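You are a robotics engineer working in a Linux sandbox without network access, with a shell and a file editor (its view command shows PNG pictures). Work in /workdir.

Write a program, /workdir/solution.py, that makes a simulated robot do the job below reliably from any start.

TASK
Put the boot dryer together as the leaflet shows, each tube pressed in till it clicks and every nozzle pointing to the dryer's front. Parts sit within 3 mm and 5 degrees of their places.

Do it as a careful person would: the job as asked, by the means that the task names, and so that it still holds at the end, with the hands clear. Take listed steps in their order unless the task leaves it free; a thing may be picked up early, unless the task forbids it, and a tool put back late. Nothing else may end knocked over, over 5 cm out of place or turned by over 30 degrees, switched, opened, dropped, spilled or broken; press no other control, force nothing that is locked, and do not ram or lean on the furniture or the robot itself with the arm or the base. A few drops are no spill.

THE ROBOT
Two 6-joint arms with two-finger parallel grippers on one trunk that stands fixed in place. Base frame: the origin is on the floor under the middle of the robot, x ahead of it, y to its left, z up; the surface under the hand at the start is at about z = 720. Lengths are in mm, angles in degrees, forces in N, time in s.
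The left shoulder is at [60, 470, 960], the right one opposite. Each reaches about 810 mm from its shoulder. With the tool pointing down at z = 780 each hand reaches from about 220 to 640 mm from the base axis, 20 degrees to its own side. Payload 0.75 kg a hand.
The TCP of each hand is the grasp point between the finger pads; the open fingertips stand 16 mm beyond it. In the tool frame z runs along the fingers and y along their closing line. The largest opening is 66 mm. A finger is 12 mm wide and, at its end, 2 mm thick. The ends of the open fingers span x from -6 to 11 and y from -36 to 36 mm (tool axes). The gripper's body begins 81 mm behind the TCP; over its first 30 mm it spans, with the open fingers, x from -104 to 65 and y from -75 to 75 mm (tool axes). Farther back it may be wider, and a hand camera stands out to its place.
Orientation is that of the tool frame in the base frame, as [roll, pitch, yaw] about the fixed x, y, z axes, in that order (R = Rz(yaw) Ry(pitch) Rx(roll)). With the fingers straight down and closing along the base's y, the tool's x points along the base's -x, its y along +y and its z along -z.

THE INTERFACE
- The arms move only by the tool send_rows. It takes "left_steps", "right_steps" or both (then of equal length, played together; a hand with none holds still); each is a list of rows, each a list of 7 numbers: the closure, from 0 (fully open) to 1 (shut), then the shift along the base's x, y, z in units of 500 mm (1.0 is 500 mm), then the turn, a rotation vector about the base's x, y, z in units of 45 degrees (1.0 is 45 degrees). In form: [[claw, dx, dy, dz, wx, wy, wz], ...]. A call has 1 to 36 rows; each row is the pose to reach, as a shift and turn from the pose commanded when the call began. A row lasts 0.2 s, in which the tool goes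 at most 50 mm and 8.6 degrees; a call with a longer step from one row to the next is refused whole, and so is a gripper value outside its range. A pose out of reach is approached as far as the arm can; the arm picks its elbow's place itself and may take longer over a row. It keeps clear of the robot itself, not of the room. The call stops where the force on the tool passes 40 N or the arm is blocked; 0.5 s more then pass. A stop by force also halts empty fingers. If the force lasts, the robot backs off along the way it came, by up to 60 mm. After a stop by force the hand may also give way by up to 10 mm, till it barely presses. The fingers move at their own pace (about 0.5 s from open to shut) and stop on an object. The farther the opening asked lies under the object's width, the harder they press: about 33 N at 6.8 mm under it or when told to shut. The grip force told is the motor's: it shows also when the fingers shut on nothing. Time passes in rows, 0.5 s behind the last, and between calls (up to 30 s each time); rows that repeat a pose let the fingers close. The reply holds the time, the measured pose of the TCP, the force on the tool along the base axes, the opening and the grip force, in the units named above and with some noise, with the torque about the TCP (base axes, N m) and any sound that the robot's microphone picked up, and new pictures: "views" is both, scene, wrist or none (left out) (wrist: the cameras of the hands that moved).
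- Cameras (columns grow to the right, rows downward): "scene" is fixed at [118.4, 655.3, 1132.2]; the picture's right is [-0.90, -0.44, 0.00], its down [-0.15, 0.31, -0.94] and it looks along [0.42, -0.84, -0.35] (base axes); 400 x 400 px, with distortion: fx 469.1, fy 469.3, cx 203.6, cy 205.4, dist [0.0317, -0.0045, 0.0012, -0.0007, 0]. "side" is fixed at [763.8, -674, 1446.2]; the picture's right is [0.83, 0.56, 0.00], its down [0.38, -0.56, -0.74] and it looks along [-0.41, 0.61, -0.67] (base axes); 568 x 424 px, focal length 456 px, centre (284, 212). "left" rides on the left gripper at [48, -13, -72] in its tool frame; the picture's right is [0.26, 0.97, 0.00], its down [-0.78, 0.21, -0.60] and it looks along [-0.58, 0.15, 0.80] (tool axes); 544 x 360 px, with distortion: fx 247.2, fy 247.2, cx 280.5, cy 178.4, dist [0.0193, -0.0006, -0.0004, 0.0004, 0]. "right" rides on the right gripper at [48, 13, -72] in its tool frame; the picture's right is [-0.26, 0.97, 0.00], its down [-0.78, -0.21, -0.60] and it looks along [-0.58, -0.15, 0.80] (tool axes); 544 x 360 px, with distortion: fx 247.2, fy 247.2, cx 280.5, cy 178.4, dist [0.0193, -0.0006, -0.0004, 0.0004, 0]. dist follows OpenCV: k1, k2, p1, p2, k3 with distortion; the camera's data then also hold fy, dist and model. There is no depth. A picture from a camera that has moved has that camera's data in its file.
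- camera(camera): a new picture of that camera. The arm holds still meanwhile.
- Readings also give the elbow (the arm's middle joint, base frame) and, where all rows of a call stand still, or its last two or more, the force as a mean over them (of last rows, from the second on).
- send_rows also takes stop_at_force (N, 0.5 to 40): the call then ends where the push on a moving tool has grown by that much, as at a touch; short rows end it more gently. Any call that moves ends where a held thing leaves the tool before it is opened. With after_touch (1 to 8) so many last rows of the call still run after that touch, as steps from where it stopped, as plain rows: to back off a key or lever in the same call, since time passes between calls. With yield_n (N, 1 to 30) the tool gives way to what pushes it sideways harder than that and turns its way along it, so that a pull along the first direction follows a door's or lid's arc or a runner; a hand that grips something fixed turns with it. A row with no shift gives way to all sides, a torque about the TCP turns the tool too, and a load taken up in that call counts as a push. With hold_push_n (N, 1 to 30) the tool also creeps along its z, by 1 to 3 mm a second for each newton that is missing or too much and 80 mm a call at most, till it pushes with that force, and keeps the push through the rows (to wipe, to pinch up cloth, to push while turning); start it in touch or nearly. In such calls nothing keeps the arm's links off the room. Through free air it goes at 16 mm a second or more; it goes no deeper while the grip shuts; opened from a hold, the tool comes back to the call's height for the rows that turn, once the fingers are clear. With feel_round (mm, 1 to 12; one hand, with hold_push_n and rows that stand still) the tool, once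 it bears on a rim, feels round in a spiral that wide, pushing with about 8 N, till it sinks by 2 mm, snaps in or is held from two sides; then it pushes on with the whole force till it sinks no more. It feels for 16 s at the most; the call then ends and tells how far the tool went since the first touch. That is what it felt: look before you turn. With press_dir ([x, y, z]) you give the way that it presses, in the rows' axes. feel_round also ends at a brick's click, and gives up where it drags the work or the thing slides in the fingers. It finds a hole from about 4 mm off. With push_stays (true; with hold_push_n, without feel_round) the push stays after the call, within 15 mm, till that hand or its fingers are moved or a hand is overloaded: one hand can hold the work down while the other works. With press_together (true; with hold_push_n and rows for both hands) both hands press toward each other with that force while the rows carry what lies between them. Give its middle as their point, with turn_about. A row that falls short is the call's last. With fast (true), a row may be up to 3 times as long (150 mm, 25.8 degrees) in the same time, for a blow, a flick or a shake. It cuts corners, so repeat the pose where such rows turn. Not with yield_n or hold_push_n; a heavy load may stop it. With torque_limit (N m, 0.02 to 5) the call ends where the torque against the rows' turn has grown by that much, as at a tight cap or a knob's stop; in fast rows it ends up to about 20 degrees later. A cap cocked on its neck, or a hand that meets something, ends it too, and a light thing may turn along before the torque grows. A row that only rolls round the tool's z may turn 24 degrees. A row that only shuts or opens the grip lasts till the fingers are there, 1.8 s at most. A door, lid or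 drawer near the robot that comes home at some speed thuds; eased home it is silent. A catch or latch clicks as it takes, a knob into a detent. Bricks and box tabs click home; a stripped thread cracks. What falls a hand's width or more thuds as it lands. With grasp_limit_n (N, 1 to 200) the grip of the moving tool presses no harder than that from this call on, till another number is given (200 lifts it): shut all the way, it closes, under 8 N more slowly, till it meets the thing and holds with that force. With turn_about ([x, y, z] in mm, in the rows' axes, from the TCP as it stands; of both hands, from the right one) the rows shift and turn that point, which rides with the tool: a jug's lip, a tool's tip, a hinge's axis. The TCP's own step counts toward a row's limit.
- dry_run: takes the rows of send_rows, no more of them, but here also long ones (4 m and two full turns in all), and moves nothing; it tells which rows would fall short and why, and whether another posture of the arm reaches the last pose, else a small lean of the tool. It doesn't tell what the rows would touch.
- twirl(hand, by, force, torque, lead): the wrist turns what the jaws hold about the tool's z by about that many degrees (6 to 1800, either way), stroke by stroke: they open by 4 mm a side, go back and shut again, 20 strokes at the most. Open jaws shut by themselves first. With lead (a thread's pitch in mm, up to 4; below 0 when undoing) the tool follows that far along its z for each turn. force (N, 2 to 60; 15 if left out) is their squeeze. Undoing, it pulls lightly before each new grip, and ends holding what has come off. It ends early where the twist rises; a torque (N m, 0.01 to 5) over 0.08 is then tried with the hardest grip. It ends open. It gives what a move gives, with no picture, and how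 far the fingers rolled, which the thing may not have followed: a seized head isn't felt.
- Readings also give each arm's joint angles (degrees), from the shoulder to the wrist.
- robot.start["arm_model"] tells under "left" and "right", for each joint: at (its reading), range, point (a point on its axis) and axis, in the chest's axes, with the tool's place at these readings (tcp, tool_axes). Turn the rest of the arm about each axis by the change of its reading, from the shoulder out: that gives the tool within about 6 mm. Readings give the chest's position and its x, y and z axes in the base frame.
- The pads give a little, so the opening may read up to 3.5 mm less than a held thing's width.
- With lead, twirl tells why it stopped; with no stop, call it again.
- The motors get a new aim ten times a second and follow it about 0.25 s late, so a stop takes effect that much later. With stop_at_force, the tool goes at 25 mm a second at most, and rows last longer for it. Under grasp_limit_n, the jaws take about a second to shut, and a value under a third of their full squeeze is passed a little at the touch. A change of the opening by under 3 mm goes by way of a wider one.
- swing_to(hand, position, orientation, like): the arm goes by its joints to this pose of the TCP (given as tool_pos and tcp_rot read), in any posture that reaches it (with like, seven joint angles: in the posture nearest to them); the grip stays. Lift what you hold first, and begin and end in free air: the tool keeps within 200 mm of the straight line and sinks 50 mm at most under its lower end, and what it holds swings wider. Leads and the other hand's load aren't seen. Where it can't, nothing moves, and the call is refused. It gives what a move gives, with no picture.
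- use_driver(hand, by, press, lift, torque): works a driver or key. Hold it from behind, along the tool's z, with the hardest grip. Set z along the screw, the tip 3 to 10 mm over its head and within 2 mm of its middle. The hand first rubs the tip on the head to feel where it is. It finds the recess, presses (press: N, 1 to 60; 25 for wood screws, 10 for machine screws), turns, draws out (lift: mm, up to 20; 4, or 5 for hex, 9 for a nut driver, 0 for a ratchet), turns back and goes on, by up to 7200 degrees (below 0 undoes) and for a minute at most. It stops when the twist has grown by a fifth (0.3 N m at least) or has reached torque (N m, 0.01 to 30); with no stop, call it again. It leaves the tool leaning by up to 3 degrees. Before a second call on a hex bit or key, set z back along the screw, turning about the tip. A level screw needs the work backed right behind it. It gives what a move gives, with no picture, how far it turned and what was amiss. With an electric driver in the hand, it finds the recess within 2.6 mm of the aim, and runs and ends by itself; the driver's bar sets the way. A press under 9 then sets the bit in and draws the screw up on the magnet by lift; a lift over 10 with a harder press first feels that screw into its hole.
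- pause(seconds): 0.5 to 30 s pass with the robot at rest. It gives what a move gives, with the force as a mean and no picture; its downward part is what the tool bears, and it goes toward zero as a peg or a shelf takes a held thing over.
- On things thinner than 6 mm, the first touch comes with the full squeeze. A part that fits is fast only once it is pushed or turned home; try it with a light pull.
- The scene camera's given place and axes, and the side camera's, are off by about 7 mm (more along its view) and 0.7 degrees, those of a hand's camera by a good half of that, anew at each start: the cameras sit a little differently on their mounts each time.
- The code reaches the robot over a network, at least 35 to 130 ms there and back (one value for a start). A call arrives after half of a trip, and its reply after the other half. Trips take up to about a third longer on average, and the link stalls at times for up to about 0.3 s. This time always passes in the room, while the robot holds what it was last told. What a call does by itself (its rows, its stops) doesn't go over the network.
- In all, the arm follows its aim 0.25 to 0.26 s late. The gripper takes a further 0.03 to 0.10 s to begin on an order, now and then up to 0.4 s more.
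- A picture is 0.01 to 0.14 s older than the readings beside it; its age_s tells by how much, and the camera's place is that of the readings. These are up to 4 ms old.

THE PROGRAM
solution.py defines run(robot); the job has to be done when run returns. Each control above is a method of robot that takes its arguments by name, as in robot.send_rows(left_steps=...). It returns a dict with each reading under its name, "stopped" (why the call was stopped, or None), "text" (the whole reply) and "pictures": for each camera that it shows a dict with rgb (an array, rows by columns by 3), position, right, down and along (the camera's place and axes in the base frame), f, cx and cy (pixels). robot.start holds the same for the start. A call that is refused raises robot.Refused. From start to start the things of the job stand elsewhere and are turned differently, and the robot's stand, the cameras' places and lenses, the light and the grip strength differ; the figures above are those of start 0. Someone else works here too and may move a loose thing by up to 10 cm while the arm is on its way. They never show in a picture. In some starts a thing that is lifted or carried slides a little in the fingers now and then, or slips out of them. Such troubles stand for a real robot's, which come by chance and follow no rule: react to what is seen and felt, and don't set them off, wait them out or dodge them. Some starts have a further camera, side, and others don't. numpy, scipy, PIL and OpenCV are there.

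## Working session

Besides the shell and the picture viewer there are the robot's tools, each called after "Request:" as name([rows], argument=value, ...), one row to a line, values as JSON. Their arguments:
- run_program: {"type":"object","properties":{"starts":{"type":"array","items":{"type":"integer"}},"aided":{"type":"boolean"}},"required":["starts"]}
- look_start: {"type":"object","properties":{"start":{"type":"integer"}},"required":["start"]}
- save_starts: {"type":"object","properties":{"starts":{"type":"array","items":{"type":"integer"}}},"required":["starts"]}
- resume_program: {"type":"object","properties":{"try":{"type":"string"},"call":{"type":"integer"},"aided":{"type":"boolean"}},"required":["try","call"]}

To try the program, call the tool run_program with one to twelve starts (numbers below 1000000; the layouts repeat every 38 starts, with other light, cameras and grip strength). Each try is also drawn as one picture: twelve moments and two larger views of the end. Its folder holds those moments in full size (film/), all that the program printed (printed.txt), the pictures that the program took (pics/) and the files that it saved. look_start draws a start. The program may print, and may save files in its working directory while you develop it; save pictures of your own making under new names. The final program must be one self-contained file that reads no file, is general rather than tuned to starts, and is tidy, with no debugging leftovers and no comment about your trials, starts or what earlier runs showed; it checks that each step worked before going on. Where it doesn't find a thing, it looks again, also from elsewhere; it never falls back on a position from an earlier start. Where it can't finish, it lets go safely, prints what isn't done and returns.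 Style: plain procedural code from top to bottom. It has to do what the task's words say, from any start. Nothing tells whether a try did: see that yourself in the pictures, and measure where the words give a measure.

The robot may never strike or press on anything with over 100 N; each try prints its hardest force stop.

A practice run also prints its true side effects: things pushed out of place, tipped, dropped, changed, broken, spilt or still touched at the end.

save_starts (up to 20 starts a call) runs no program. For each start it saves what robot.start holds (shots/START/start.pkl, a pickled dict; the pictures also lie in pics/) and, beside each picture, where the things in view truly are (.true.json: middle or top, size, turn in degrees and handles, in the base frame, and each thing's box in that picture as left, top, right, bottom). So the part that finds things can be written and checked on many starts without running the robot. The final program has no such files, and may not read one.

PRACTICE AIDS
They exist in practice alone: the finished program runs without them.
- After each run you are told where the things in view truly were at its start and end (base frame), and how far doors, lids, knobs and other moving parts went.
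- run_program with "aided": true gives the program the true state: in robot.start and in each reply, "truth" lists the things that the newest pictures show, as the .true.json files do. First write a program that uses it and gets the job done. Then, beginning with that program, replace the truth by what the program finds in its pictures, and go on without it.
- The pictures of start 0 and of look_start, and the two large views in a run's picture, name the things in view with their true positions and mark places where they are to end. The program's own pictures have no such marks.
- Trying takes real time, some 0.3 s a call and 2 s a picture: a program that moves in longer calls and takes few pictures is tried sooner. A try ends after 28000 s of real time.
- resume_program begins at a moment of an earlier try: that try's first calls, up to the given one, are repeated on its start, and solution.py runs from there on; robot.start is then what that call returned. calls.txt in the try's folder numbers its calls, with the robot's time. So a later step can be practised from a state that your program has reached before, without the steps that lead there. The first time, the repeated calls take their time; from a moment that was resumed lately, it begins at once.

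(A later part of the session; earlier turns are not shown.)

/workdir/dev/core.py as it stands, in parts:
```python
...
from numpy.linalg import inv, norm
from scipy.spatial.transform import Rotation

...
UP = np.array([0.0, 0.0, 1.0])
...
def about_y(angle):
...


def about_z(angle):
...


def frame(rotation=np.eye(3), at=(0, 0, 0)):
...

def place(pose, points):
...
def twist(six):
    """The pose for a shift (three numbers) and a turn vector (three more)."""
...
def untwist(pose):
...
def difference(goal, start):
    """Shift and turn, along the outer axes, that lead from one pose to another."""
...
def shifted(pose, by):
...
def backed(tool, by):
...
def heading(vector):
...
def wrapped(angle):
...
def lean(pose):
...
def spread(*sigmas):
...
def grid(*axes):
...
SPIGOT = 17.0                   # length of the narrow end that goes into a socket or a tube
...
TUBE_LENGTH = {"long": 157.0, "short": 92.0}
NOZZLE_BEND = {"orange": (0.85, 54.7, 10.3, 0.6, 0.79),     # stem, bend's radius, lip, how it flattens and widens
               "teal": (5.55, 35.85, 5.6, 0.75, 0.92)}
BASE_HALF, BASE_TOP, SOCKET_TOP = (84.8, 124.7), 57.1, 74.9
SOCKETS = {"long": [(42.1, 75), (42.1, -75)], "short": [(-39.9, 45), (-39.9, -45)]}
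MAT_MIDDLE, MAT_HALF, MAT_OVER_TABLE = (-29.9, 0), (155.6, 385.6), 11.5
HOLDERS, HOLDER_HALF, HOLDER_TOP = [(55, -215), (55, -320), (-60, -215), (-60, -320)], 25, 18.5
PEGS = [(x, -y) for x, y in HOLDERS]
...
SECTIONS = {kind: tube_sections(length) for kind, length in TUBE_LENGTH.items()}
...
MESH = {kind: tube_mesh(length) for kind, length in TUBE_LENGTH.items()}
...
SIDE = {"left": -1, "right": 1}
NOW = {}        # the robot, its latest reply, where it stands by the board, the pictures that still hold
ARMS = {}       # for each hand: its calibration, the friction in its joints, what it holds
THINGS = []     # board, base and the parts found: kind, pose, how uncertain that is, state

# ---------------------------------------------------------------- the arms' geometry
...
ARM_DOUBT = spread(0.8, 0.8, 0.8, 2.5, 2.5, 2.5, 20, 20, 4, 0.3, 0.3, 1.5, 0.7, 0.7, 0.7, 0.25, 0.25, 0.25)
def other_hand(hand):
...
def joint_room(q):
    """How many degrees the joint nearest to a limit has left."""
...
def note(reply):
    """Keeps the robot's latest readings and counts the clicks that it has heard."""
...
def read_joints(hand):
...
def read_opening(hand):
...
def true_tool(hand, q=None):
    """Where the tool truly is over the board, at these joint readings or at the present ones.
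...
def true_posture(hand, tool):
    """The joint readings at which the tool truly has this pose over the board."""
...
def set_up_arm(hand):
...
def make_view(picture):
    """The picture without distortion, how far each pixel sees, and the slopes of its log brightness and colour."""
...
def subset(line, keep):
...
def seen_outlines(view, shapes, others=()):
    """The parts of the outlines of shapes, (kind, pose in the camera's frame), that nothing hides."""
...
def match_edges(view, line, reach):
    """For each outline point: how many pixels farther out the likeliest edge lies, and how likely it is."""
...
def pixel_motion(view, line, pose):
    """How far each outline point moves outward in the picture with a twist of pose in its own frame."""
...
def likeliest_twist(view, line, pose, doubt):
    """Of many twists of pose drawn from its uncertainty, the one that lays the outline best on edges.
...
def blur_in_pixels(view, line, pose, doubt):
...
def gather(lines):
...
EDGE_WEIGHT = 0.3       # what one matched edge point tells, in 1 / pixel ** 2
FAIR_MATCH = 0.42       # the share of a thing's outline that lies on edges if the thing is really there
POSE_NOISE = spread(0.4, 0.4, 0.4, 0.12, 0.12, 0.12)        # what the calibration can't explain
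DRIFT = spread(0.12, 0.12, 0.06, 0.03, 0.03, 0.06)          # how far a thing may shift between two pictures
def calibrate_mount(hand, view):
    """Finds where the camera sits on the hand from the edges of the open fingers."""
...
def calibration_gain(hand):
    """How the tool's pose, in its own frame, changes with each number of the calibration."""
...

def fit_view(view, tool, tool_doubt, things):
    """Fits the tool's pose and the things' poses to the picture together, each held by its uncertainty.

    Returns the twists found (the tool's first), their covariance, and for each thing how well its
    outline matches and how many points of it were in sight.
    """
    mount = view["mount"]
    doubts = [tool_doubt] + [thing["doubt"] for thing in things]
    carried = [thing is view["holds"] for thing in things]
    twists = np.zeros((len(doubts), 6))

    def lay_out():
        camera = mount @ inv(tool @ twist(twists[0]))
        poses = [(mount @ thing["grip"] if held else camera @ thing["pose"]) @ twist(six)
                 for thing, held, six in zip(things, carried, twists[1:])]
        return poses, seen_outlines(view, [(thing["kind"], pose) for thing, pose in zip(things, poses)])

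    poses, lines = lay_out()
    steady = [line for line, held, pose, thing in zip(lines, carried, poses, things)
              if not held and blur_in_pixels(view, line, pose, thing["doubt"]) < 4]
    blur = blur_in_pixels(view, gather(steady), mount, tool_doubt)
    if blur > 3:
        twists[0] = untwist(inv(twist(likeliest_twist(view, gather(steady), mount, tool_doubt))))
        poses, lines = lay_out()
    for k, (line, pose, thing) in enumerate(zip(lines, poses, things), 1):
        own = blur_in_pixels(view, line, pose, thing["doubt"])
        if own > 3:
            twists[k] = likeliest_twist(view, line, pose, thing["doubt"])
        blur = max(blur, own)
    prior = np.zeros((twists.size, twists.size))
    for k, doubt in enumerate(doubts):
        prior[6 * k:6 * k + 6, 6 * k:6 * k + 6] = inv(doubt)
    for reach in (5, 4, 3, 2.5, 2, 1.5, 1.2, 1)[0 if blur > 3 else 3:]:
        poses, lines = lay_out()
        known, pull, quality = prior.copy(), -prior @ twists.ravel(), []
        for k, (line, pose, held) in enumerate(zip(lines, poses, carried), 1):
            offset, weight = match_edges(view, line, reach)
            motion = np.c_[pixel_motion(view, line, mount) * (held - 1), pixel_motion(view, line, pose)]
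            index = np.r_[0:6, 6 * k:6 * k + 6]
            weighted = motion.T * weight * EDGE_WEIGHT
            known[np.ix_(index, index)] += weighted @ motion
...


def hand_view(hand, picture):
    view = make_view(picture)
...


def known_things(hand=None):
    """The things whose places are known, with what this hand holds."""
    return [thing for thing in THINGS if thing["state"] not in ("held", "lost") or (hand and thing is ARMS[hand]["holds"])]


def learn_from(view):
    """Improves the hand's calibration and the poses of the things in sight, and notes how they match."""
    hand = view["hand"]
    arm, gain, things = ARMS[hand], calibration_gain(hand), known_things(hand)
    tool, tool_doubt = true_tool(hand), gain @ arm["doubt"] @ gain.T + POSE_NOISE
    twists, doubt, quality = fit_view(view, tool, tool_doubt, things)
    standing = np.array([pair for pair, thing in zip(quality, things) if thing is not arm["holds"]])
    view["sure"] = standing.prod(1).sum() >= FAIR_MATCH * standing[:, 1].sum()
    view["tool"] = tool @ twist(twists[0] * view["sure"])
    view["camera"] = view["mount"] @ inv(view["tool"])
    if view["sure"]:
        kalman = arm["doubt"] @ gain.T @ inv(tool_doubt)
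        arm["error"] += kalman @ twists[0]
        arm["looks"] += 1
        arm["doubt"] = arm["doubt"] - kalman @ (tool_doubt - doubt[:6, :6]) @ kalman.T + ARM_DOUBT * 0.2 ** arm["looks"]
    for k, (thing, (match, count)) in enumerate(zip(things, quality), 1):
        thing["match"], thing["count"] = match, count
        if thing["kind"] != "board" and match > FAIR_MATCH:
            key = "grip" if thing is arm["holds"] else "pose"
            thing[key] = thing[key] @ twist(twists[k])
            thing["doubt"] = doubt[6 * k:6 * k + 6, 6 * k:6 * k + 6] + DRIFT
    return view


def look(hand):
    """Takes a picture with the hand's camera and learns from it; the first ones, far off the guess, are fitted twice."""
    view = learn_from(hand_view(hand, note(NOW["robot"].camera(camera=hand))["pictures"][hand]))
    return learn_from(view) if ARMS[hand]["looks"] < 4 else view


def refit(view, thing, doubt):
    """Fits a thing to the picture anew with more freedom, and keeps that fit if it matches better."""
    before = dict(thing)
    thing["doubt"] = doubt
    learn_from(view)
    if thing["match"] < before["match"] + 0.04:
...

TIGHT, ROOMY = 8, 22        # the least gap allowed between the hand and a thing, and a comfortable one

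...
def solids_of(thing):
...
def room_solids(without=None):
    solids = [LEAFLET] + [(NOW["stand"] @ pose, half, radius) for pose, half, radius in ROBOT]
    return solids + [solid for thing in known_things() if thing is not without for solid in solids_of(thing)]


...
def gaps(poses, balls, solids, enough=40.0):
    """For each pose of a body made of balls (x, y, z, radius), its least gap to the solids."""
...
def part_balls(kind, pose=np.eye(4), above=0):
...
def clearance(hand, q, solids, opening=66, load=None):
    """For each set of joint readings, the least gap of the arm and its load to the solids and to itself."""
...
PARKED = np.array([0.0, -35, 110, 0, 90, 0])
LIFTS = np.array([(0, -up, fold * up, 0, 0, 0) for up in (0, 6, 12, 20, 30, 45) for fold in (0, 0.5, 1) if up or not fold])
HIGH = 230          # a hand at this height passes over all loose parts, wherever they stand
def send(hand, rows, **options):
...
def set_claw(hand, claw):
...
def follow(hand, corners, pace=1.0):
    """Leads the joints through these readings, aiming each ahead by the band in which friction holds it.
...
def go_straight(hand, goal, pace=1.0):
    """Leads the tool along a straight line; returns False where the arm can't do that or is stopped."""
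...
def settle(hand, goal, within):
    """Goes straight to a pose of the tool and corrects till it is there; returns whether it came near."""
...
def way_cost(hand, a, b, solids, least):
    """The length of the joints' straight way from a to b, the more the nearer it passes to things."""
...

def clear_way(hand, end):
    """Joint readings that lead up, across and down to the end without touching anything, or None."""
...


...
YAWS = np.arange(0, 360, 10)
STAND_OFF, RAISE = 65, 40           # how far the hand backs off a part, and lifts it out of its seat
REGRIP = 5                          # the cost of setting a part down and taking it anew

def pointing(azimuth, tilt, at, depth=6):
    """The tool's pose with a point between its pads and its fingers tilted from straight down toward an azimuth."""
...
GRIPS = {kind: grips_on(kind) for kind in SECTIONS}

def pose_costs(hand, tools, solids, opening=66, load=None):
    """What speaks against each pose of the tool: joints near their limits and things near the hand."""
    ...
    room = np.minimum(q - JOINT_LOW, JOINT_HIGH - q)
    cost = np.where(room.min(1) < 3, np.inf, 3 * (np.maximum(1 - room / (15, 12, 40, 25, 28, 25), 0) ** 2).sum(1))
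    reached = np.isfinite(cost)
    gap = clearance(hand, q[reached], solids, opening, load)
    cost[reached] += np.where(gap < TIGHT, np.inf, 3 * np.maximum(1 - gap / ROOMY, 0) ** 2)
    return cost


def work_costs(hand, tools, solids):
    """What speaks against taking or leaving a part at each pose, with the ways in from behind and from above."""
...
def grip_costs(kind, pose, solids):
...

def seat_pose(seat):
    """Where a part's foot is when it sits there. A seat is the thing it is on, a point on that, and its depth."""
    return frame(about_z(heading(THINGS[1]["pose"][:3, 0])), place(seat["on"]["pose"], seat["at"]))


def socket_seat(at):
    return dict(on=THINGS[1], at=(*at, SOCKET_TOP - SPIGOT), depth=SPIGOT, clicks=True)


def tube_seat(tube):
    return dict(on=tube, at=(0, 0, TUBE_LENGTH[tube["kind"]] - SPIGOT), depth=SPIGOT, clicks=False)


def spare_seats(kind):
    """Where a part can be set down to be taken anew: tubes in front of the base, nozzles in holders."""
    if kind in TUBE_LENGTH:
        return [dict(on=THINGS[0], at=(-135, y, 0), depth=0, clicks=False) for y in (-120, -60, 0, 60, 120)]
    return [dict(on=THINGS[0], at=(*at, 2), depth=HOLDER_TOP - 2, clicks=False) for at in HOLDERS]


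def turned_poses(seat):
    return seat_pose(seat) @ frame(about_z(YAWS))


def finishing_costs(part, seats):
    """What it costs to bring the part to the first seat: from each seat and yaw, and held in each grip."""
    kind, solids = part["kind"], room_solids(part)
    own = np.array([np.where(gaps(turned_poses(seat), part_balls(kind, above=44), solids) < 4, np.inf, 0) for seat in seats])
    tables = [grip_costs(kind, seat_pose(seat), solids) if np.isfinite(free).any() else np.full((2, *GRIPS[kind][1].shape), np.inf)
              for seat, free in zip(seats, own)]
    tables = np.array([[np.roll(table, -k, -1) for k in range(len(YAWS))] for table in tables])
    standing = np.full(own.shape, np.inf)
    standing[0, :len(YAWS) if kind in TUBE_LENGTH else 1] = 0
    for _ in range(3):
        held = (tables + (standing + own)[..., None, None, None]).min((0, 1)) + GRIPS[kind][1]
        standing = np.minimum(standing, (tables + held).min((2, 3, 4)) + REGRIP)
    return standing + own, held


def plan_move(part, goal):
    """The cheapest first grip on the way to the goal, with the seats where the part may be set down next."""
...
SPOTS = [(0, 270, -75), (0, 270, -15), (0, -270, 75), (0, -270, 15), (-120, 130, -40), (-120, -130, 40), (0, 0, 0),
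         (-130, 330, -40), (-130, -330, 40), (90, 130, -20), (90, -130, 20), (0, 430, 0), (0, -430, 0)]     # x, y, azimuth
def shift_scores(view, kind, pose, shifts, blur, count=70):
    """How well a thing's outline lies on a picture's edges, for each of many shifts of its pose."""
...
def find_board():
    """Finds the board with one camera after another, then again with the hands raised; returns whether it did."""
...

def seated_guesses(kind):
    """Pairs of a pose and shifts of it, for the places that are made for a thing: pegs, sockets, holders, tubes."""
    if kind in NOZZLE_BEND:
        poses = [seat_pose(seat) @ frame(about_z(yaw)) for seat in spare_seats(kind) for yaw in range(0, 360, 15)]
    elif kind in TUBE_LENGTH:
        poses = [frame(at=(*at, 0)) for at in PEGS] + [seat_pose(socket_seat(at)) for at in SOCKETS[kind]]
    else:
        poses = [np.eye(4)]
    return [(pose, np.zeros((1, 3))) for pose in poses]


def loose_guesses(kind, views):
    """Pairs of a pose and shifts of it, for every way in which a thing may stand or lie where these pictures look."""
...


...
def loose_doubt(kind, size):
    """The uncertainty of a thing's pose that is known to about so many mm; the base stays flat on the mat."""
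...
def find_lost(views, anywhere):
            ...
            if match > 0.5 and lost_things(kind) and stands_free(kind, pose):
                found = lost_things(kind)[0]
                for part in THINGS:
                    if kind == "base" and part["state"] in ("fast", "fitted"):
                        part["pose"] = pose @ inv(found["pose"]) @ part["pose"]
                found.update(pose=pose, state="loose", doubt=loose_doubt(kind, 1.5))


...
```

```bash
cd /workdir; rm -rf src_v3; cp -r src src_v3; python3 - <<'EOF'
import re
def sub(path, old, new, count=1):
    s=open(path).read()
    assert s.count(old)>=1, (path, old[:60])
    open(path,'w').write(s.replace(old,new,count))
def between(path, start, end, new):
    s=open(path).read()
    a=s.index(start); b=s.index(end,a) if end else len(s)
    open(path,'w').write(s[:a]+new+s[b:])

sub('src/a_geometry.py','SOCKETS = {"long": [(42.1, 75), (42.1, -75)], "short": [(-39.9, 45), (-39.9, -45)]}','SOCKETS = {"long": [(42, -75), (42, 75)], "short": [(-40, -45), (-40, 45)]}')
sub('src/a_geometry.py','MAT_MIDDLE, MAT_HALF, MAT_OVER_TABLE = (-29.9, 0)','MAT_MIDDLE, MAT_HALF, MAT_OVER_TABLE = (-30, 0)')
sub('src/b_arms.py','THINGS = []     # board, base and the parts found: kind, pose, how uncertain that is, state\n',
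 'THINGS = []     # board, base and parts: kind, pose, how uncertain that is, state (loose, held, fast on the base, lost)\nSEATS = []      # the eight places on the dryer in the leaflet\'s order, each with the part that is fitted there\n')

between('src/c_vision.py','def fit_view(view','def hand_view(','''def fit_view(view, tool, tool_doubt, things):
    """Fits the tool's pose and the things' poses to the picture together, each held by its uncertainty.

    Returns the twists found (the tool's first) and their covariance. For the tool and for each thing it
    also returns how well the outlines that move with it match, and how many points of them are in sight.
    """
    mount = view["mount"]
    doubts = [tool_doubt] + [thing["doubt"] for thing in things]
    moves = np.array([[thing is not view["holds"] for thing in things]]
                     + [[other is thing or (thing["kind"] == "base" and other["state"] == "fast") for other in things]
                        for thing in things])
    twists = np.zeros((len(doubts), 6))

    def lay_out():
        poses = [mount]
        for thing, six in zip(things, twists[1:]):
            pose = mount @ thing["grip"] if thing is view["holds"] else mount @ inv(tool @ twist(twists[0])) @ thing["pose"]
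            poses.append((poses[2] @ inv(things[1]["pose"]) @ thing["pose"] if thing["state"] == "fast" else pose) @ twist(six))
        lines = seen_outlines(view, [(thing["kind"], pose) for thing, pose in zip(things, poses[1:])])
        return poses, gather(lines), np.repeat(moves, [len(line["at"]) for line in lines], axis=1)

    poses, line, moved_by = lay_out()
    blurs = np.array([blur_in_pixels(view, subset(line, own), pose, doubt) for own, pose, doubt in zip(moved_by, poses, doubts)])
    steady = subset(line, moved_by[0] & ~moved_by[1:][blurs[1:] > 4].any(0))
    for k in np.flatnonzero(blurs > 3):
        found = likeliest_twist(view, subset(line, moved_by[k]) if k else steady, poses[k], doubts[k])
        twists[k] = found if k else untwist(inv(twist(found)))
        poses, line, moved_by = lay_out()
    prior = block_diag(*inv(doubts))
    for reach in (5, 4, 3, 2.5, 2, 1.5, 1.2, 1)[0 if blurs.max() > 3 else 3:]:
        poses, line, moved_by = lay_out()
        offset, weight = match_edges(view, line, reach)
        motion = np.hstack([pixel_motion(view, line, pose) * own[:, None] for pose, own in zip(poses, moved_by)])
        motion[:, :6] *= -1
        weighted = motion.T * weight * EDGE_WEIGHT
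        known = prior + weighted @ motion
        twists += np.linalg.solve(known, weighted @ offset - prior @ twists.ravel()).reshape(-1, 6)
    return twists, inv(known), moved_by @ weight / np.maximum(moved_by.sum(1), 1), moved_by.sum(1)


''')
between('src/c_vision.py','def known_things(',None,'''def known_things(hand=None):
    """The things whose places are known, with what this hand holds."""
    states = ["loose"] + ["fast"] * (THINGS[1]["state"] != "lost")
    return [thing for thing in THINGS if thing["state"] in states or (hand and thing is ARMS[hand]["holds"])]


def set_pose(thing, pose):
    """Gives a thing a new pose; the base takes along what is fast on it."""
    for part in THINGS:
        if thing["kind"] == "base" and part["state"] == "fast":
            part["pose"] = pose @ inv(thing["pose"]) @ part["pose"]
    thing["pose"] = pose


def learn_from(view):
    """Improves the hand's calibration and the poses of the things in sight, and notes how they match."""
    hand = view["hand"]
    arm, gain, things = ARMS[hand], calibration_gain(hand), known_things(hand)
    tool, tool_doubt = true_tool(hand), gain @ arm["doubt"] @ gain.T + POSE_NOISE
    twists, doubt, matches, counts = fit_view(view, tool, tool_doubt, things)
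    view["sure"] = matches[0] > FAIR_MATCH or not counts[0]
    view["tool"] = tool @ twist(twists[0] * view["sure"])
    view["camera"] = view["mount"] @ inv(view["tool"])
    if view["sure"]:
        kalman = arm["doubt"] @ gain.T @ inv(tool_doubt)
        arm["error"] = arm["error"] + kalman @ twists[0]
        arm["looks"] += 1
        arm["doubt"] = arm["doubt"] - kalman @ (tool_doubt - doubt[:6, :6]) @ kalman.T + ARM_DOUBT * 0.2 ** arm["looks"]
    for k, thing in enumerate(things, 1):
        thing["match"], thing["count"] = matches[k], counts[k]
        if thing["kind"] != "board" and matches[k] > FAIR_MATCH:
            thing["doubt"] = doubt[6 * k:6 * k + 6, 6 * k:6 * k + 6] + DRIFT
            if thing is arm["holds"]:
                thing["grip"] = thing["grip"] @ twist(twists[k])
            else:
                set_pose(thing, thing["pose"] @ twist(twists[k]))
    return view


def look(hand):
    """Takes a picture with the hand's camera and learns from it; the first ones, far off the guess, are fitted twice."""
    view = learn_from(hand_view(hand, note(NOW["robot"].camera(camera=hand))["pictures"][hand]))
    return learn_from(view) if ARMS[hand]["looks"] < 4 else view


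def refit(view, thing, **guess):
    """Fits a thing to the picture anew from another guess, and keeps that fit if it matches better."""
    match, before = thing["match"], [(state, dict(state)) for state in (view, ARMS[view["hand"]], *THINGS)]
    thing.update(guess)
    learn_from(view)
    if thing["match"] < match + 0.04:
        for state, kept in before:
            state.update(kept)
''')
sub('src/a_geometry.py','from scipy.spatial.transform','from scipy.linalg import block_diag\nfrom scipy.spatial.transform')

sub('src/d_room.py','''    return solids + [solid for thing in known_things() if thing is not without for solid in solids_of(thing)]''',
'''    standing = THINGS[:2] + [part for part in THINGS[2:] if part["state"] in ("loose", "fast") and part is not without]
    return solids + [solid for thing in standing for solid in solids_of(thing)]''')
sub('src/d_room.py','TIGHT, ROOMY = 8, 22        # the least gap allowed between the hand and a thing, and a comfortable one','TIGHT, ROOMY = 8, 22        # a narrow gap between the hand and a thing, and a comfortable one')

between('src/e_motion.py','def clear_way(',None,'''def way_over(hand, start, end, solids, least):
    """Two sets of joint readings that lead up, across and down from the start to the end, or None."""
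    low_way = ARMS[hand]["holds"] or norm(difference(true_tool(hand, end), true_tool(hand, start))[:3]) < 60
    choices = []
    for q in (start, end):
        vias = [via for via in q + LIFTS if joint_room(via) >= min(0, joint_room(q))]
        choices.append([(way_cost(hand, q, via, solids, least) + (0 if low_way else max(HIGH - true_tool(hand, via)[2, 3], 0)), via)
                        for via in vias])
    best, way = np.inf, None
    for cost, a, b in sorted(((up + down, a, b) for up, a in choices[0] for down, b in choices[1]), key=lambda pair: pair[0]):
        if cost + abs(b[0] - a[0]) < best:
            cost += way_cost(hand, a, b, solids, least)
            if cost < best:
                best, way = cost, [a, b]
    return way


def roomier(hand, q, solids, least):
    """Of the postures near these joint readings and in straight reach of them, the one with most room round it."""
    tries = q + np.random.default_rng(0).normal(size=(200, 6)) * (4, 4, 6, 6, 6, 6)
    room = clearance(hand, tries, solids, read_opening(hand), ARMS[hand]["holds"]) + true_tool(hand, tries)[:, 2, 3] / 20
    return next((via for via in tries[np.argsort(-room)]
                 if joint_room(via) > 0 and np.isfinite(way_cost(hand, q, via, solids, least))), q)


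def clear_way(hand, end):
    """Joint readings that lead to over the end without touching anything, and those that lead down to it; or None."""
    heads, tails, solids = [read_joints(hand)], [end], room_solids()
    least = min(TIGHT, clearance(hand, np.array(heads + tails), solids, read_opening(hand), ARMS[hand]["holds"]).min() - 2)
    for _ in range(5):
        way = way_over(hand, heads[-1], tails[-1], solids, least)
        if way:
            return heads[1:] + way, tails[::-1]
        for corners in (heads, tails):
            corners.append(roomier(hand, corners[-1], solids, least))
    return None


def park(hand):
    if np.abs(read_joints(hand) - PARKED).max() < 5:
        return True
    way = clear_way(hand, PARKED)
    return way is not None and follow(hand, way[0] + way[1])


def travel(hand, goal):
    """Parks the other arm and brings the tool round everything to a pose; returns whether it got there."""
    end = true_posture(hand, goal)
    way = clear_way(hand, end) if joint_room(end) > -1 else None
    if way is None or not park(other_hand(hand)) or not follow(hand, way[0]):
        return False
    if np.abs(way[0][-1] - end).max() > 1:
        look(hand)
    end = true_posture(hand, goal)
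    return joint_room(end) > -3 and follow(hand, way[1][:-1] + [end])
''')

sub('src/f_plan.py','STAND_OFF, RAISE = 65, 40 ','STAND_OFF, RAISE = 65, 50 ')
sub('src/f_plan.py','REGRIP = 5                          # the cost of setting a part down and taking it anew','REGRIP, TURN = 5, 3                 # the costs of taking a part anew: from a spare seat, and to turn it on its tube')
sub('src/f_plan.py','''    cost = np.where(room.min(1) < 3, np.inf, 3 * (np.maximum(1 - room / (15, 12, 40, 25, 28, 25), 0) ** 2).sum(1))
''','''    cost = 3 * (np.maximum(1 - room / (15, 12, 40, 25, 28, 25), 0) ** 2).sum(1) + last_resort(room.min(1), 0.5, 5)
''')
sub('src/f_plan.py','''    cost[reached] += np.where(gap < TIGHT, np.inf, 3 * np.maximum(1 - gap / ROOMY, 0) ** 2)''','''    cost[reached] += 3 * np.maximum(1 - gap / ROOMY, 0) ** 2 + last_resort(gap, 3, TIGHT)''')
sub('src/f_plan.py','''def pose_costs(''','''def last_resort(room, least, enough):
    """A cost that rises steeply where there is less than enough room, and is endless under the least."""
    return np.where(room < least, np.inf, 12 * np.maximum(enough - room, 0) / (enough - least))


def pose_costs(''')
between('src/f_plan.py','def seat_pose(',None,'''def seat_pose(seat):
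    """Where a part's foot is when it sits there. A seat is the thing it is on, a point on that, and its depth."""
    return frame(about_z(heading(THINGS[1]["pose"][:3, 0])), place(seat["on"]["pose"], seat["at"]))


def offset_from(seat, pose):
    return place(inv(seat_pose(seat)), pose[:3, 3])


def yaw_in(seat, pose):
    return heading((inv(seat_pose(seat)) @ pose)[:3, 0])


def sits_in(seat, pose):
    """Whether a part with this pose has its foot in the seat, home or not."""
    x, y, z = offset_from(seat, pose)
    return np.hypot(x, y) < 8 and -8 < z < seat["depth"] - 3 and lean(pose) < 15


def spare_seats(kind):
    """Where a part can be set down to be taken anew: tubes in front of the base, nozzles in holders."""
    if kind in TUBE_LENGTH:
        return [dict(on=THINGS[0], at=(-135, y, 0), depth=0) for y in (-120, -60, 0, 60, 120)]
    return [dict(on=THINGS[0], at=(*at, 2), depth=HOLDER_TOP - 2) for at in HOLDERS]


def turned_poses(seat):
    return seat_pose(seat) @ frame(about_z(YAWS))


def seat_costs(part, seat):
    """What speaks against holding the part in a seat (yaws, hands, styles, azimuths)."""
    kind, solids = part["kind"], room_solids(part)
    free = gaps(turned_poses(seat), part_balls(kind, above=44), solids) > 4
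    table = grip_costs(kind, seat_pose(seat), solids) if free.any() else np.zeros((2, *GRIPS[kind][1].shape))
    return np.array([np.roll(table, -k, -1) + (0 if free[k] else np.inf) for k in range(len(YAWS))])


def finishing_costs(part, seats):
    """What it costs to finish a part at the first seat, where it may be turned but is never lifted out again.

    Returns that for the part left in each seat at each yaw, held there in each grip, and carried in each grip.
    """
    kind, tables = part["kind"], np.array([seat_costs(part, seat) for seat in seats])
    standing = np.full(tables.shape[:2], np.inf)
    standing[0, :len(YAWS) if kind in TUBE_LENGTH else 1] = 0
    for _ in range(4):
        turning = tables[0] + standing[0, :, None, None, None] + GRIPS[kind][1]
        for _ in range(len(YAWS) // 2):
            turning = np.minimum(turning, np.minimum(np.roll(turning, 1, 0), np.roll(turning, -1, 0)) + 0.1 + 0.1 * tables[0])
        standing[0] = np.minimum(standing[0], (tables[0] + turning).min((1, 2, 3)) + TURN)
    for _ in range(3):
        carried = (tables + standing[..., None, None, None]).min((0, 1)) + GRIPS[kind][1]
        standing[1:] = np.minimum(standing[1:], (tables[1:] + carried).min((2, 3, 4)) + REGRIP)
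    return standing + np.where(np.isfinite(tables).any((2, 3, 4)), 0, np.inf), turning, carried


def plan_move(part, goal):
    """The cheapest first grip on the way to the goal, with the seats where the part may be set down next."""
    kind, in_place = part["kind"], sits_in(goal, part["pose"])
    taking = grip_costs(kind, part["pose"], room_solids(part))
    taking += np.random.default_rng(part["failures"]).random(taking.shape) * min(part["failures"], 3)
    for seats in ([goal], [goal] + spare_seats(kind)):
        standing, turning, carried = finishing_costs(part, seats)
        total = taking + (turning[round(yaw_in(goal, part["pose"]) / 10)] if in_place else carried)
        if in_place or total.min() < REGRIP + 3:
            break
    hand, style, azimuth = np.unravel_index(total.argmin(), total.shape)
    return dict(cost=total.min(), part=part, hand=list(SIDE)[hand], tool=GRIPS[kind][0][style, azimuth],
                seats=seats, standing=standing, in_place=in_place)


def held_costs(plan):
    """What speaks against each seat and yaw for the part as it now lies in the hand."""
    tools = np.array([turned_poses(seat) for seat in plan["seats"]]) @ inv(plan["part"]["grip"])
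    return work_costs(plan["hand"], tools, room_solids())


def choose_seat(plan):
    """The numbers of the seat and of the yaw that suit the held part best, or None."""
    cost = plan["standing"] + held_costs(plan)
    return np.unravel_index(cost.argmin(), cost.shape) if np.isfinite(cost.min()) else None


def choose_turn(plan, yaw):
    """The yaw to which a part that is held in its goal at this yaw is best turned."""
    steps = (round(yaw / 10) + np.outer((1, -1), np.arange(len(YAWS) // 2))) % len(YAWS)
    table = np.minimum(held_costs(plan)[0][steps], [20] + [np.inf] * (steps.shape[1] - 1))
    return YAWS[steps.flat[(np.cumsum(0.1 + 0.1 * table, 1) + table + plan["standing"][0][steps]).argmin()]]
''')

between('src/g_find.py','def seated_guesses(','def loose_guesses(','''def seated_guesses(kind):
    """Pairs of a pose and shifts of it, for the places that are made for a thing: pegs, sockets, holders, tubes."""
    poses = [seat_pose(seat) for seat in SEATS if seat["kind"] == kind and seat["on"]]
    if kind in NOZZLE_BEND:
        poses += [seat_pose(seat) for seat in spare_seats(kind)]
        poses = [pose @ frame(about_z(yaw)) for pose in poses for yaw in range(0, 360, 15)]
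    else:
        poses += [frame(at=(*at, 0)) for at in PEGS] if kind in TUBE_LENGTH else [np.eye(4)]
    return [(pose, np.zeros((1, 3))) for pose in poses]


''')
sub('src/g_find.py','''                found = lost_things(kind)[0]
                for part in THINGS:
                    if kind == "base" and part["state"] in ("fast", "fitted"):
                        part["pose"] = pose @ inv(found["pose"]) @ part["pose"]
                found.update(pose=pose, state="loose", doubt=loose_doubt(kind, 1.5))
''','''                found = lost_things(kind)[0]
                set_pose(found, pose)
                found.update(state="loose", doubt=loose_doubt(kind, 1.5))
''')
EOF
cat > src/h_job.py <<'EOF'

# ---------------------------------------------------------------- checking


def is_there(view, thing):
    """Whether a standing thing matches the picture just taken, if need be after fitting it anew."""
    for size in (3, 8):
        if thing["count"] > 50 and thing["match"] < 0.55:
            refit(view, thing, doubt=loose_doubt(thing["kind"], size))
    return thing["count"] <= 50 or thing["match"] > FAIR_MATCH


def holding(hand):
    return 30 < read_opening(hand) < 43 and ARMS[hand]["claw"] == 1


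def load_pose(hand):
    return true_tool(hand) @ ARMS[hand]["holds"]["grip"]


def load_height(hand, seat):
    return offset_from(seat, load_pose(hand))[2]


def slide_doubt(kind, grip):
    """How a held part can move between the pads: along its axis, across it, round the closing line and round its axis."""
    closing, pads = inv(grip)[:3, 1], inv(grip)[:3, 3]
    ways = np.array([np.r_[10 * UP, 0, 0, 0], np.r_[2 * np.cross(closing, UP), 0, 0, 0],
                     7 * np.r_[np.radians(np.cross(pads, closing)), closing], np.r_[0, 0, 0, 10 * UP] * (kind in NOZZLE_BEND)])
    return ways.T @ ways + spread(*[0.4] * 6)


def swung_grips(view, part):
    """The three likeliest poses in the hand of a part that has swung far round the closing line."""
    grips = frame(about_y(np.arange(-150, 151, 8)), (3, 0, 6)) @ frame(at=(-3, 0, -6)) @ part["grip"]
    shifts = grid(np.arange(-16, 17, 4), [0], np.arange(-16, 17, 4))
    scores = np.array([shift_scores(dict(view, camera=view["mount"]), part["kind"], grip, shifts, 3, 150) for grip in grips])
    return [shifted(grips[k], shifts[scores[k].argmax()]) for k in np.argsort(-scores.max(1))[:3]]


def check_load(hand, freedom):
    """Sees how the held part lies in the fingers now. Returns the view, or None if the part has left the hand."""
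    if not holding(hand):
        return None
    part = ARMS[hand]["holds"]
    part["doubt"] = part["doubt"] + spread(0.7, 0.7, 1, 1, 1, 1) * freedom ** 2
    view = look(hand)
    for width, enough in ((1, max(0.66, part["best"] - 0.08)), (1, 0.6), (2, 0.55)):
        if part["match"] < enough:
            refit(view, part, doubt=slide_doubt(part["kind"], part["grip"]) * width ** 2)
    for grip in swung_grips(view, part) if part["match"] < FAIR_MATCH else []:
        refit(view, part, grip=grip, doubt=slide_doubt(part["kind"], grip))
    part["best"] = part["match"]
    return view if holding(hand) else None


def doubt_base(size):
    """Allows for the base having slid by about so many mm, and puts its tubes back where the sockets hold them."""
    THINGS[1]["doubt"] = THINGS[1]["doubt"] + loose_doubt("base", size)
    for seat in SEATS:
        if seat["kind"] in TUBE_LENGTH and seat["part"]:
            seat["part"].update(pose=seat_pose(seat), doubt=spread(0.3, 0.3, 0.3, 0.15, 0.15, 0.15))


def sits_right(seat, part, within):
    """Whether a part is home in its seat and, if it is a nozzle, points to the front within so many degrees."""
    home = norm(offset_from(seat, part["pose"])) < within and lean(part["pose"]) < within + 1
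    return part["state"] == "fast" and (part["kind"] in TUBE_LENGTH or home and abs(yaw_in(seat, part["pose"])) < within)


def inspect_dryer():
    """Looks at the dryer from two sides. What neither picture shows is lost, and a seat that isn't right is open again."""
    things = [THINGS[1]] + [part for part in THINGS if part["state"] == "fast"]
    verdicts = [[] for _ in things]
    doubt_base(2)
    for part in things:
        part["doubt"] = part["doubt"] + spread(0.3, 0.3, 1, 0.3, 0.3, 2) * (part["kind"] in NOZZLE_BEND)
    for azimuth in (-40, 40):
        view = look_over(place(THINGS[1]["pose"], 150 * UP), azimuth, 280)
        for thing, verdict in zip(things, verdicts):
            verdict += [is_there(view, thing)] if view and thing["count"] > 50 else []
    for thing, verdict in zip(things, verdicts):
        if verdict and not any(verdict) and THINGS[1]["state"] != "lost":
            thing["state"] = "lost"
    for seat in SEATS:
        if seat["part"] and not sits_right(seat, seat["part"], 3.2):
            seat["part"] = None


# ---------------------------------------------------------------- taking a part and setting it in


def grasp(plan):
    """Closes the hand on the part, watching it on the way in; returns whether the hand holds it."""
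    hand, part = plan["hand"], plan["part"]
    if not travel(hand, backed(part["pose"] @ plan["tool"], STAND_OFF)):
        return False
    for back, within in ((STAND_OFF, 6), (STAND_OFF / 2, 4), (0, 2.5)):
        reached = settle(hand, backed(part["pose"] @ plan["tool"], back), within)
        if not is_there(look(hand), part):
            part["state"] = "lost"
        if not reached or part["state"] == "lost":
            go_straight(hand, backed(true_tool(hand), STAND_OFF - back), 0.6)
            return False
    settle(hand, part["pose"] @ plan["tool"], 2.5)
    set_claw(hand, 1)
    part.update(grip=inv(true_tool(hand)) @ part["pose"], state="held", best=0)
    ARMS[hand]["holds"] = part
    return check_load(hand, 2) is not None


def lift(hand):
    """Draws the held part straight up out of its seat; returns whether the hand still holds it."""
    clear = load_pose(hand)[2, 3] + RAISE - 5
    for _ in range(3):
        missing = clear - load_pose(hand)[2, 3]
        if missing > 12:
            go_straight(hand, shifted(true_tool(hand), missing * UP), 0.3)
            if not check_load(hand, 1.5):
                return False
    return True


def let_go(hand):
    """Opens the hand, backs it off and sees where the part stands."""
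    part = ARMS[hand]["holds"]
    part.update(pose=load_pose(hand), state="loose" if read_opening(hand) > 30 else "lost", doubt=loose_doubt(part["kind"], 2))
    ARMS[hand]["holds"] = None
    set_claw(hand, 0)
    if not go_straight(hand, backed(true_tool(hand), STAND_OFF), 0.6):
        go_straight(hand, shifted(true_tool(hand), RAISE * UP), 0.6)
    if part["state"] == "loose" and not is_there(look(hand), part):
        part["state"] = "lost"


def tool_over(hand, seat, yaw, height):
    """The tool's pose that holds the part upright, with this yaw, so high over its place on the seat."""
    return seat_pose(seat) @ frame(about_z(yaw), height * UP) @ inv(ARMS[hand]["holds"]["grip"])


def hover(hand, seat, yaw):
    """Brings the held part's foot down to just over the seat's rim, by sight; returns whether it is there."""
    part = ARMS[hand]["holds"]
    planned = part["grip"]
    if not travel(hand, tool_over(hand, seat, yaw, RAISE)):
        return False
    for heights in ([], [22], [16, 12]):
        for height in heights:
            if not go_straight(hand, tool_over(hand, seat, yaw, seat["depth"] + height), 0.5):
                return False
        view = check_load(hand, 0.5 if heights else 1.5)
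        if view is None or part["match"] < FAIR_MATCH or np.abs(difference(part["grip"], planned)).max() > 5:
            return False
        if "kind" in seat and not (is_there(view, THINGS[1]) and is_there(view, seat["on"])) and not part["inspected"]:
            part["inspected"] = True
            go_straight(hand, shifted(true_tool(hand), RAISE * UP), 0.6)
            inspect_dryer()
            return False
    return True


def lower(hand, seat, yaw):
    """Lowers the held part in small steps till it clicks or goes no deeper, and returns whether it did either.

    Over the rim each step corrects its aim. The lag is how far the part has stayed behind the steps:
    the soft joints press the harder the greater it is.
    """
    clicks, lag, floor = NOW["clicks"], 0, min(load_height(hand, seat), 0) - 6
    for _ in range(60):
        height = load_height(hand, seat)
        firm = NOW["clicks"] > clicks or lag > (14 if seat["on"] is THINGS[1] and height < 8 else 6)
        if firm or height < floor or not holding(hand):
            break
        touching = height < seat["depth"] - 2 or lag > 3
        went = go_straight(hand, shifted(true_tool(hand), -3 * UP) if touching else tool_over(hand, seat, yaw, height - 3))
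        lag = max(lag + 2 - (height - load_height(hand, seat)), 0)
        if not went:
            break
    if lag > 2:
        send(hand, [np.r_[1.5 * lag * UP, 0, 0, 0]])
    return firm


def insert(hand, seat, yaw):
    """Presses the held part into its seat; returns whether it is home.

    Where it binds, the hand lines it up anew. Where it lands on the rim, the hand aims again and at last feels for the hole.
    """
    clicks = NOW["clicks"]
    for attempt in range(5):
        firm = lower(hand, seat, yaw)
        doubt_base(1.5)
        if seat["on"] is THINGS[1] and NOW["clicks"] > clicks:
            return True
        if not check_load(hand, 1.5):
            return False
        height = load_height(hand, seat)
        if height < 3 and (firm or seat["on"] is not THINGS[1]):
            return True
        if attempt >= 2 and height > 3:
            send(hand, [np.zeros(6)] * 3, hold_push_n=10, feel_round=4, press_dir=[0, 0, -1])
            doubt_base(4)
            check_load(hand, 1.5)
        elif height > seat["depth"] - 3:
            go_straight(hand, tool_over(hand, seat, yaw, height + 6), 0.5)
            check_load(hand, 0.5)
        else:
            go_straight(hand, tool_over(hand, seat, yaw, height), 0.5)
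    return False


def turn_to(hand, seat, yaw):
    """Turns a nozzle that is held on its tube to this yaw, by sight, and presses it down again."""
    for step in range(10):
        now = yaw_in(seat, load_pose(hand))
        if abs(wrapped(yaw - now)) < 1.2:
            break
        arc = now + np.linspace(0, np.clip(wrapped(yaw - now), -25, 25), 6)[1:]
        path = true_posture(hand, np.array([tool_over(hand, seat, angle, -1) for angle in arc]))
        if joint_room(path).min() < -3 or not follow(hand, path, 0.5) or not check_load(hand, 1):
            break
    if step:
        lower(hand, seat, yaw)


def set_down(plan):
    """Carries the held part to its goal, or to a spare seat on the way there, and presses it in.

    Returns the seat that its foot is in and whether it is home there.
    """
    hand, part, goal = plan["hand"], plan["part"], plan["seats"][0]
    part["inspected"] = False
    for attempt in range(8):
        if not holding(hand) or (lost_things("base") and not seek_lost()):
            break
        if plan["seats"][0] is goal and (attempt == 5 or goal["on"]["state"] == "lost" or choose_seat(plan) is None):
            seats = spare_seats(part["kind"])
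            plan = dict(plan, seats=seats, standing=finishing_costs(part, [goal] + seats)[0][1:])
        choice = choose_seat(plan)
        if choice is None:
            break
        seat, yaw = plan["seats"][choice[0]], YAWS[choice[1]]
        plan["standing"][choice] += 1.5
        if hover(hand, seat, yaw):
            home = insert(hand, seat, yaw)
            if home and seat is goal and part["kind"] in NOZZLE_BEND:
                turn_to(hand, seat, yaw)
            if home or sits_in(seat, load_pose(hand)):
                return seat, home
            lift(hand)
    return None, False


def lay_down(hand):
    """Lowers the held part onto a free spot of the mat, however it lies in the fingers."""
    part, solids = ARMS[hand]["holds"], room_solids()
    spots = grid(np.arange(-140, 101, 40), np.arange(-330, 331, 55), [0])
    spots = spots[np.argsort(-gaps(frame(at=spots), np.array([[0, 0, 20, 0]]), solids[:5] + solids[7:], 100))[:12]]
    tools = np.vstack([pointing(YAWS, tilt, (0, 0, 0)) for tilt in range(0, 61, 15)])
    heights = place(tools @ part["grip"], MESH[part["kind"]]["points"])[..., 2]
    ways = grid(np.arange(len(spots)), np.arange(len(tools)), (0, 20))
    tools = shifted(tools[ways[:, 1]], spots[ways[:, 0]] + np.outer(ways[:, 2] - heights.min(1)[ways[:, 1]], UP))
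    cost = work_costs(hand, tools, solids) + (heights.mean(1) - heights.min(1))[ways[:, 1]] / 10 + ways[:, 2] / 5
    cost += last_resort(gaps(shifted(tools, 30 * UP), part_balls(part["kind"], part["grip"]), solids), 3, ROOMY)
    tool = tools[cost.argmin()]
    if np.isfinite(cost.min()) and travel(hand, shifted(tool, RAISE * UP)):
        lower(hand, dict(on=THINGS[0], at=(tool @ part["grip"])[:3, 3], depth=np.inf), 0)


def move_part(plan):
    """Takes a part, brings it a step nearer to its goal and lets it go; returns whether it was pressed home there."""
    hand, goal, seat, home = plan["hand"], plan["seats"][0], None, False
    if grasp(plan):
        if plan["in_place"]:
            yaw = yaw_in(goal, load_pose(hand))
            seat, home = goal, insert(hand, goal, yaw)
            if home and goal["kind"] in NOZZLE_BEND:
                turn_to(hand, goal, choose_turn(plan, yaw))
        elif lift(hand):
            seat, home = set_down(plan)
            if seat is None and holding(hand):
                lay_down(hand)
    if ARMS[hand]["holds"]:
        let_go(hand)
    return seat is goal and home


# ---------------------------------------------------------------- the job


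def work_on(seat):
    """Makes one move toward filling a seat; returns False if no part can be brought there."""
    if "socket" in seat:
        seat["on"] = seat["socket"]["part"]
    parts = [part for part in known_things() if part["kind"] == seat["kind"]]
    parts = [part for part in parts if sits_in(seat, part["pose"])] or [part for part in parts if part["state"] == "loose"]
    plan = min((plan_move(part, seat) for part in parts), key=lambda plan: plan["cost"], default=None)
    if plan is None or not np.isfinite(plan["cost"]):
        return False
    part, home = plan["part"], move_part(plan)
    if part["state"] == "loose" and (home if part["kind"] in TUBE_LENGTH else sits_in(seat, part["pose"])):
        part["state"] = "fast"
    if sits_right(seat, part, 2.2 + 0.15 * seat["tries"]):
        seat["part"] = part
        doubt_base(0)
    part["failures"] += not home
    return True


def open_seats():
    return [seat for seat in SEATS if not seat["part"]]


def assemble():
    """Fills the first open seat again and again, till an inspection finds all of them right or one can't be filled."""
    while open_seats() and open_seats()[0]["tries"] < 10:
        seat = open_seats()[0]
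        seat["tries"] += 1
        if lost_things():
            seek_lost()
        if lost_things("base") or not work_on(seat):
            seat["tries"] += 4
            survey(SPOTS[:4], 4)
        if not open_seats():
            inspect_dryer()


def begin(robot):
    """Calibrates both hands' cameras, finds the board and the parts; returns whether the board was found."""
    NOW.update(robot=robot, reply=robot.start, clicks=0)
    for hand in SIDE:
        set_up_arm(hand)
        ARMS[hand]["mount"], _ = calibrate_mount(hand, make_view(robot.start["pictures"][hand]))
    if not find_board():
        return False
    THINGS[:] = [dict(kind=kind, pose=np.eye(4), state="lost", failures=0) for kind in ["board", "base", *SECTIONS, *SECTIONS]]
    THINGS[0].update(state="loose", doubt=spread(*[0.001] * 6))
    THINGS[1].update(state="loose", doubt=loose_doubt("base", 0.5))
    set_up_seats()
    survey(SPOTS, 4)
    return True


def set_up_seats():
    SEATS.clear()
    for tube, nozzle in (("long", "orange"), ("short", "teal")):
        empty = dict(depth=SPIGOT, part=None, tries=0)
        sockets = [dict(empty, kind=tube, on=THINGS[1], at=(*at, SOCKET_TOP - SPIGOT)) for at in SOCKETS[tube]]
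        SEATS.extend(sockets + [dict(empty, kind=nozzle, on=None, at=(0, 0, TUBE_LENGTH[tube] - SPIGOT), socket=socket)
                                for socket in sockets[::-1]])


def run(robot):
    if not begin(robot):
        print("Not done: the work board was not found, so nothing was put together.")
        return
    assemble()
    for hand in SIDE:
        park(hand)
    for seat in open_seats():
        side = "left" if seat.get("socket", seat)["at"][1] > 0 else "right"
        print(f"Not done: the {side} {seat['kind']} {'tube' if seat['kind'] in TUBE_LENGTH else 'nozzle'} is not in its place.")
EOF
sh dev/build.sh
cat > tools/plan_test.py <<'EOF'
import sys,time;sys.path.insert(0,'/workdir/dev')
import core as S,harness
from core import *
np.set_printoptions(suppress=True,precision=1,linewidth=200)
LAY={(370,-130):36,(370,-80):22,(370,-30):24,(370,20):5,(370,70):17,(420,-80):2,(420,-30):3,(420,20):11,(420,70):14,(470,-130):16,(470,-80):0,(470,-30):7,(470,20):4,(470,70):1,(520,-80):23,(520,-30):6,(520,20):29,(520,70):18}
def setup(b):
    NOW['stand']=frame(at=(-b[0],-b[1],-731.5));THINGS.clear()
    for h in SIDE: ARMS[h]=dict(error=np.zeros(18),holds=None)
    def add(k,x,y,z=0,a=0): THINGS.append(dict(kind=k,pose=frame(about_z(a),(x,y,z)),state='loose',failures=0))
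    add('board',0,0);add('base',0,0)
    for a in [('long',-60,215),('long',55,320),('short',55,215),('short',-60,320),('orange',55,-215,2.5,35),('orange',-60,-320,2.5,60),('teal',55,-320,2.5,-50),('teal',-60,-215,2.5,-25)]: add(*a)
    set_up_seats()
PAD=np.array([3,0,6.])
def desc(h,T):
    q=true_posture(h,T);return f"az{heading(-T[:3,0]+T[:3,2]):4.0f} q{q[2]:4.0f},{q[4]:4.0f},{q[5]:4.0f} c{clearance(h,q[None],room_solids(part))[0]:3.0f}"
def run(b):
  global part
  setup(b);print(b,LAY.get(b));t0=time.time()
  for g in SEATS:
        if 'socket' in g: g['on']=g['socket']['part']
        kind=g['kind']
        for leg in range(5):
            parts=[t for t in THINGS if t['kind']==kind];parts=[t for t in parts if sits_in(g,t['pose'])] or [t for t in parts if t['state']=='loose']
            p=min([plan_move(t,g) for t in parts],key=lambda p:p['cost']);part=p['part']
            if not np.isfinite(p['cost']): print('   ',kind,'INFEASIBLE');break
            h=p['hand'];T=part['pose']@p['tool'];d1=desc(h,T);frm=part['pose'][:2,3].copy();part['grip']=inv(p['tool']);part['state']='held'
            if p['in_place']: seat,yaw=g,choose_turn(p,yaw_in(g,part['pose']))
            else: c=choose_seat(p);seat,yaw=p['seats'][c[0]],YAWS[c[1]]
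            part['pose']=seat_pose(seat)@frame(about_z(yaw));part['state']='loose'
            if p['cost']>float(LIM) or leg: print(f"    {kind:6s} {p['cost']:4.1f} {h[0]} h{place(p['tool'],PAD)[2]:4.0f} t{180-lean(p['tool']):3.0f} rel{heading(-p['tool'][:3,0]+p['tool'][:3,2]):4.0f} | {frm} {d1} -> {part['pose'][:3,3]} yaw {yaw} {desc(h,part['pose']@p['tool'])}")
            if seat is g and (kind in TUBE_LENGTH or yaw==0): part['state']='fast';part['pose']=seat_pose(g);g['part']=part;break
  print('  time',round(time.time()-t0),flush=True)
LIM=4
if __name__=='__main__':
    for b in LAY:
        if len(sys.argv)<2 or str(LAY[b]) in sys.argv[1:]: run(b)
EOF
(python3 tools/plan_test.py 36 22 24 5 17 2 3 11 14 > v/p1.txt 2>&1 &) ; python3 tools/plan_test.py 16 0 7 4 1 23 6 29 18 > v/p2.txt 2>&1; sleep 20; cat v/p1.txt v/p2.txt
```

```text
(370, -130) 36
    orange  6.4 r h  31 t 30 rel   0 | [ -60. -320.] az  60 q 151,  31,-150 c 13 -> [ 42.   75.  197.9] yaw 0 az   0 q  74,  65,  68 c 23
    orange  5.0 r h  32 t  0 rel 180 | [  55. -215.] az-145 q 113,  40, 164 c 14 -> [ 42.  -75.  197.9] yaw 0 az 180 q  85,  78,-143 c 24
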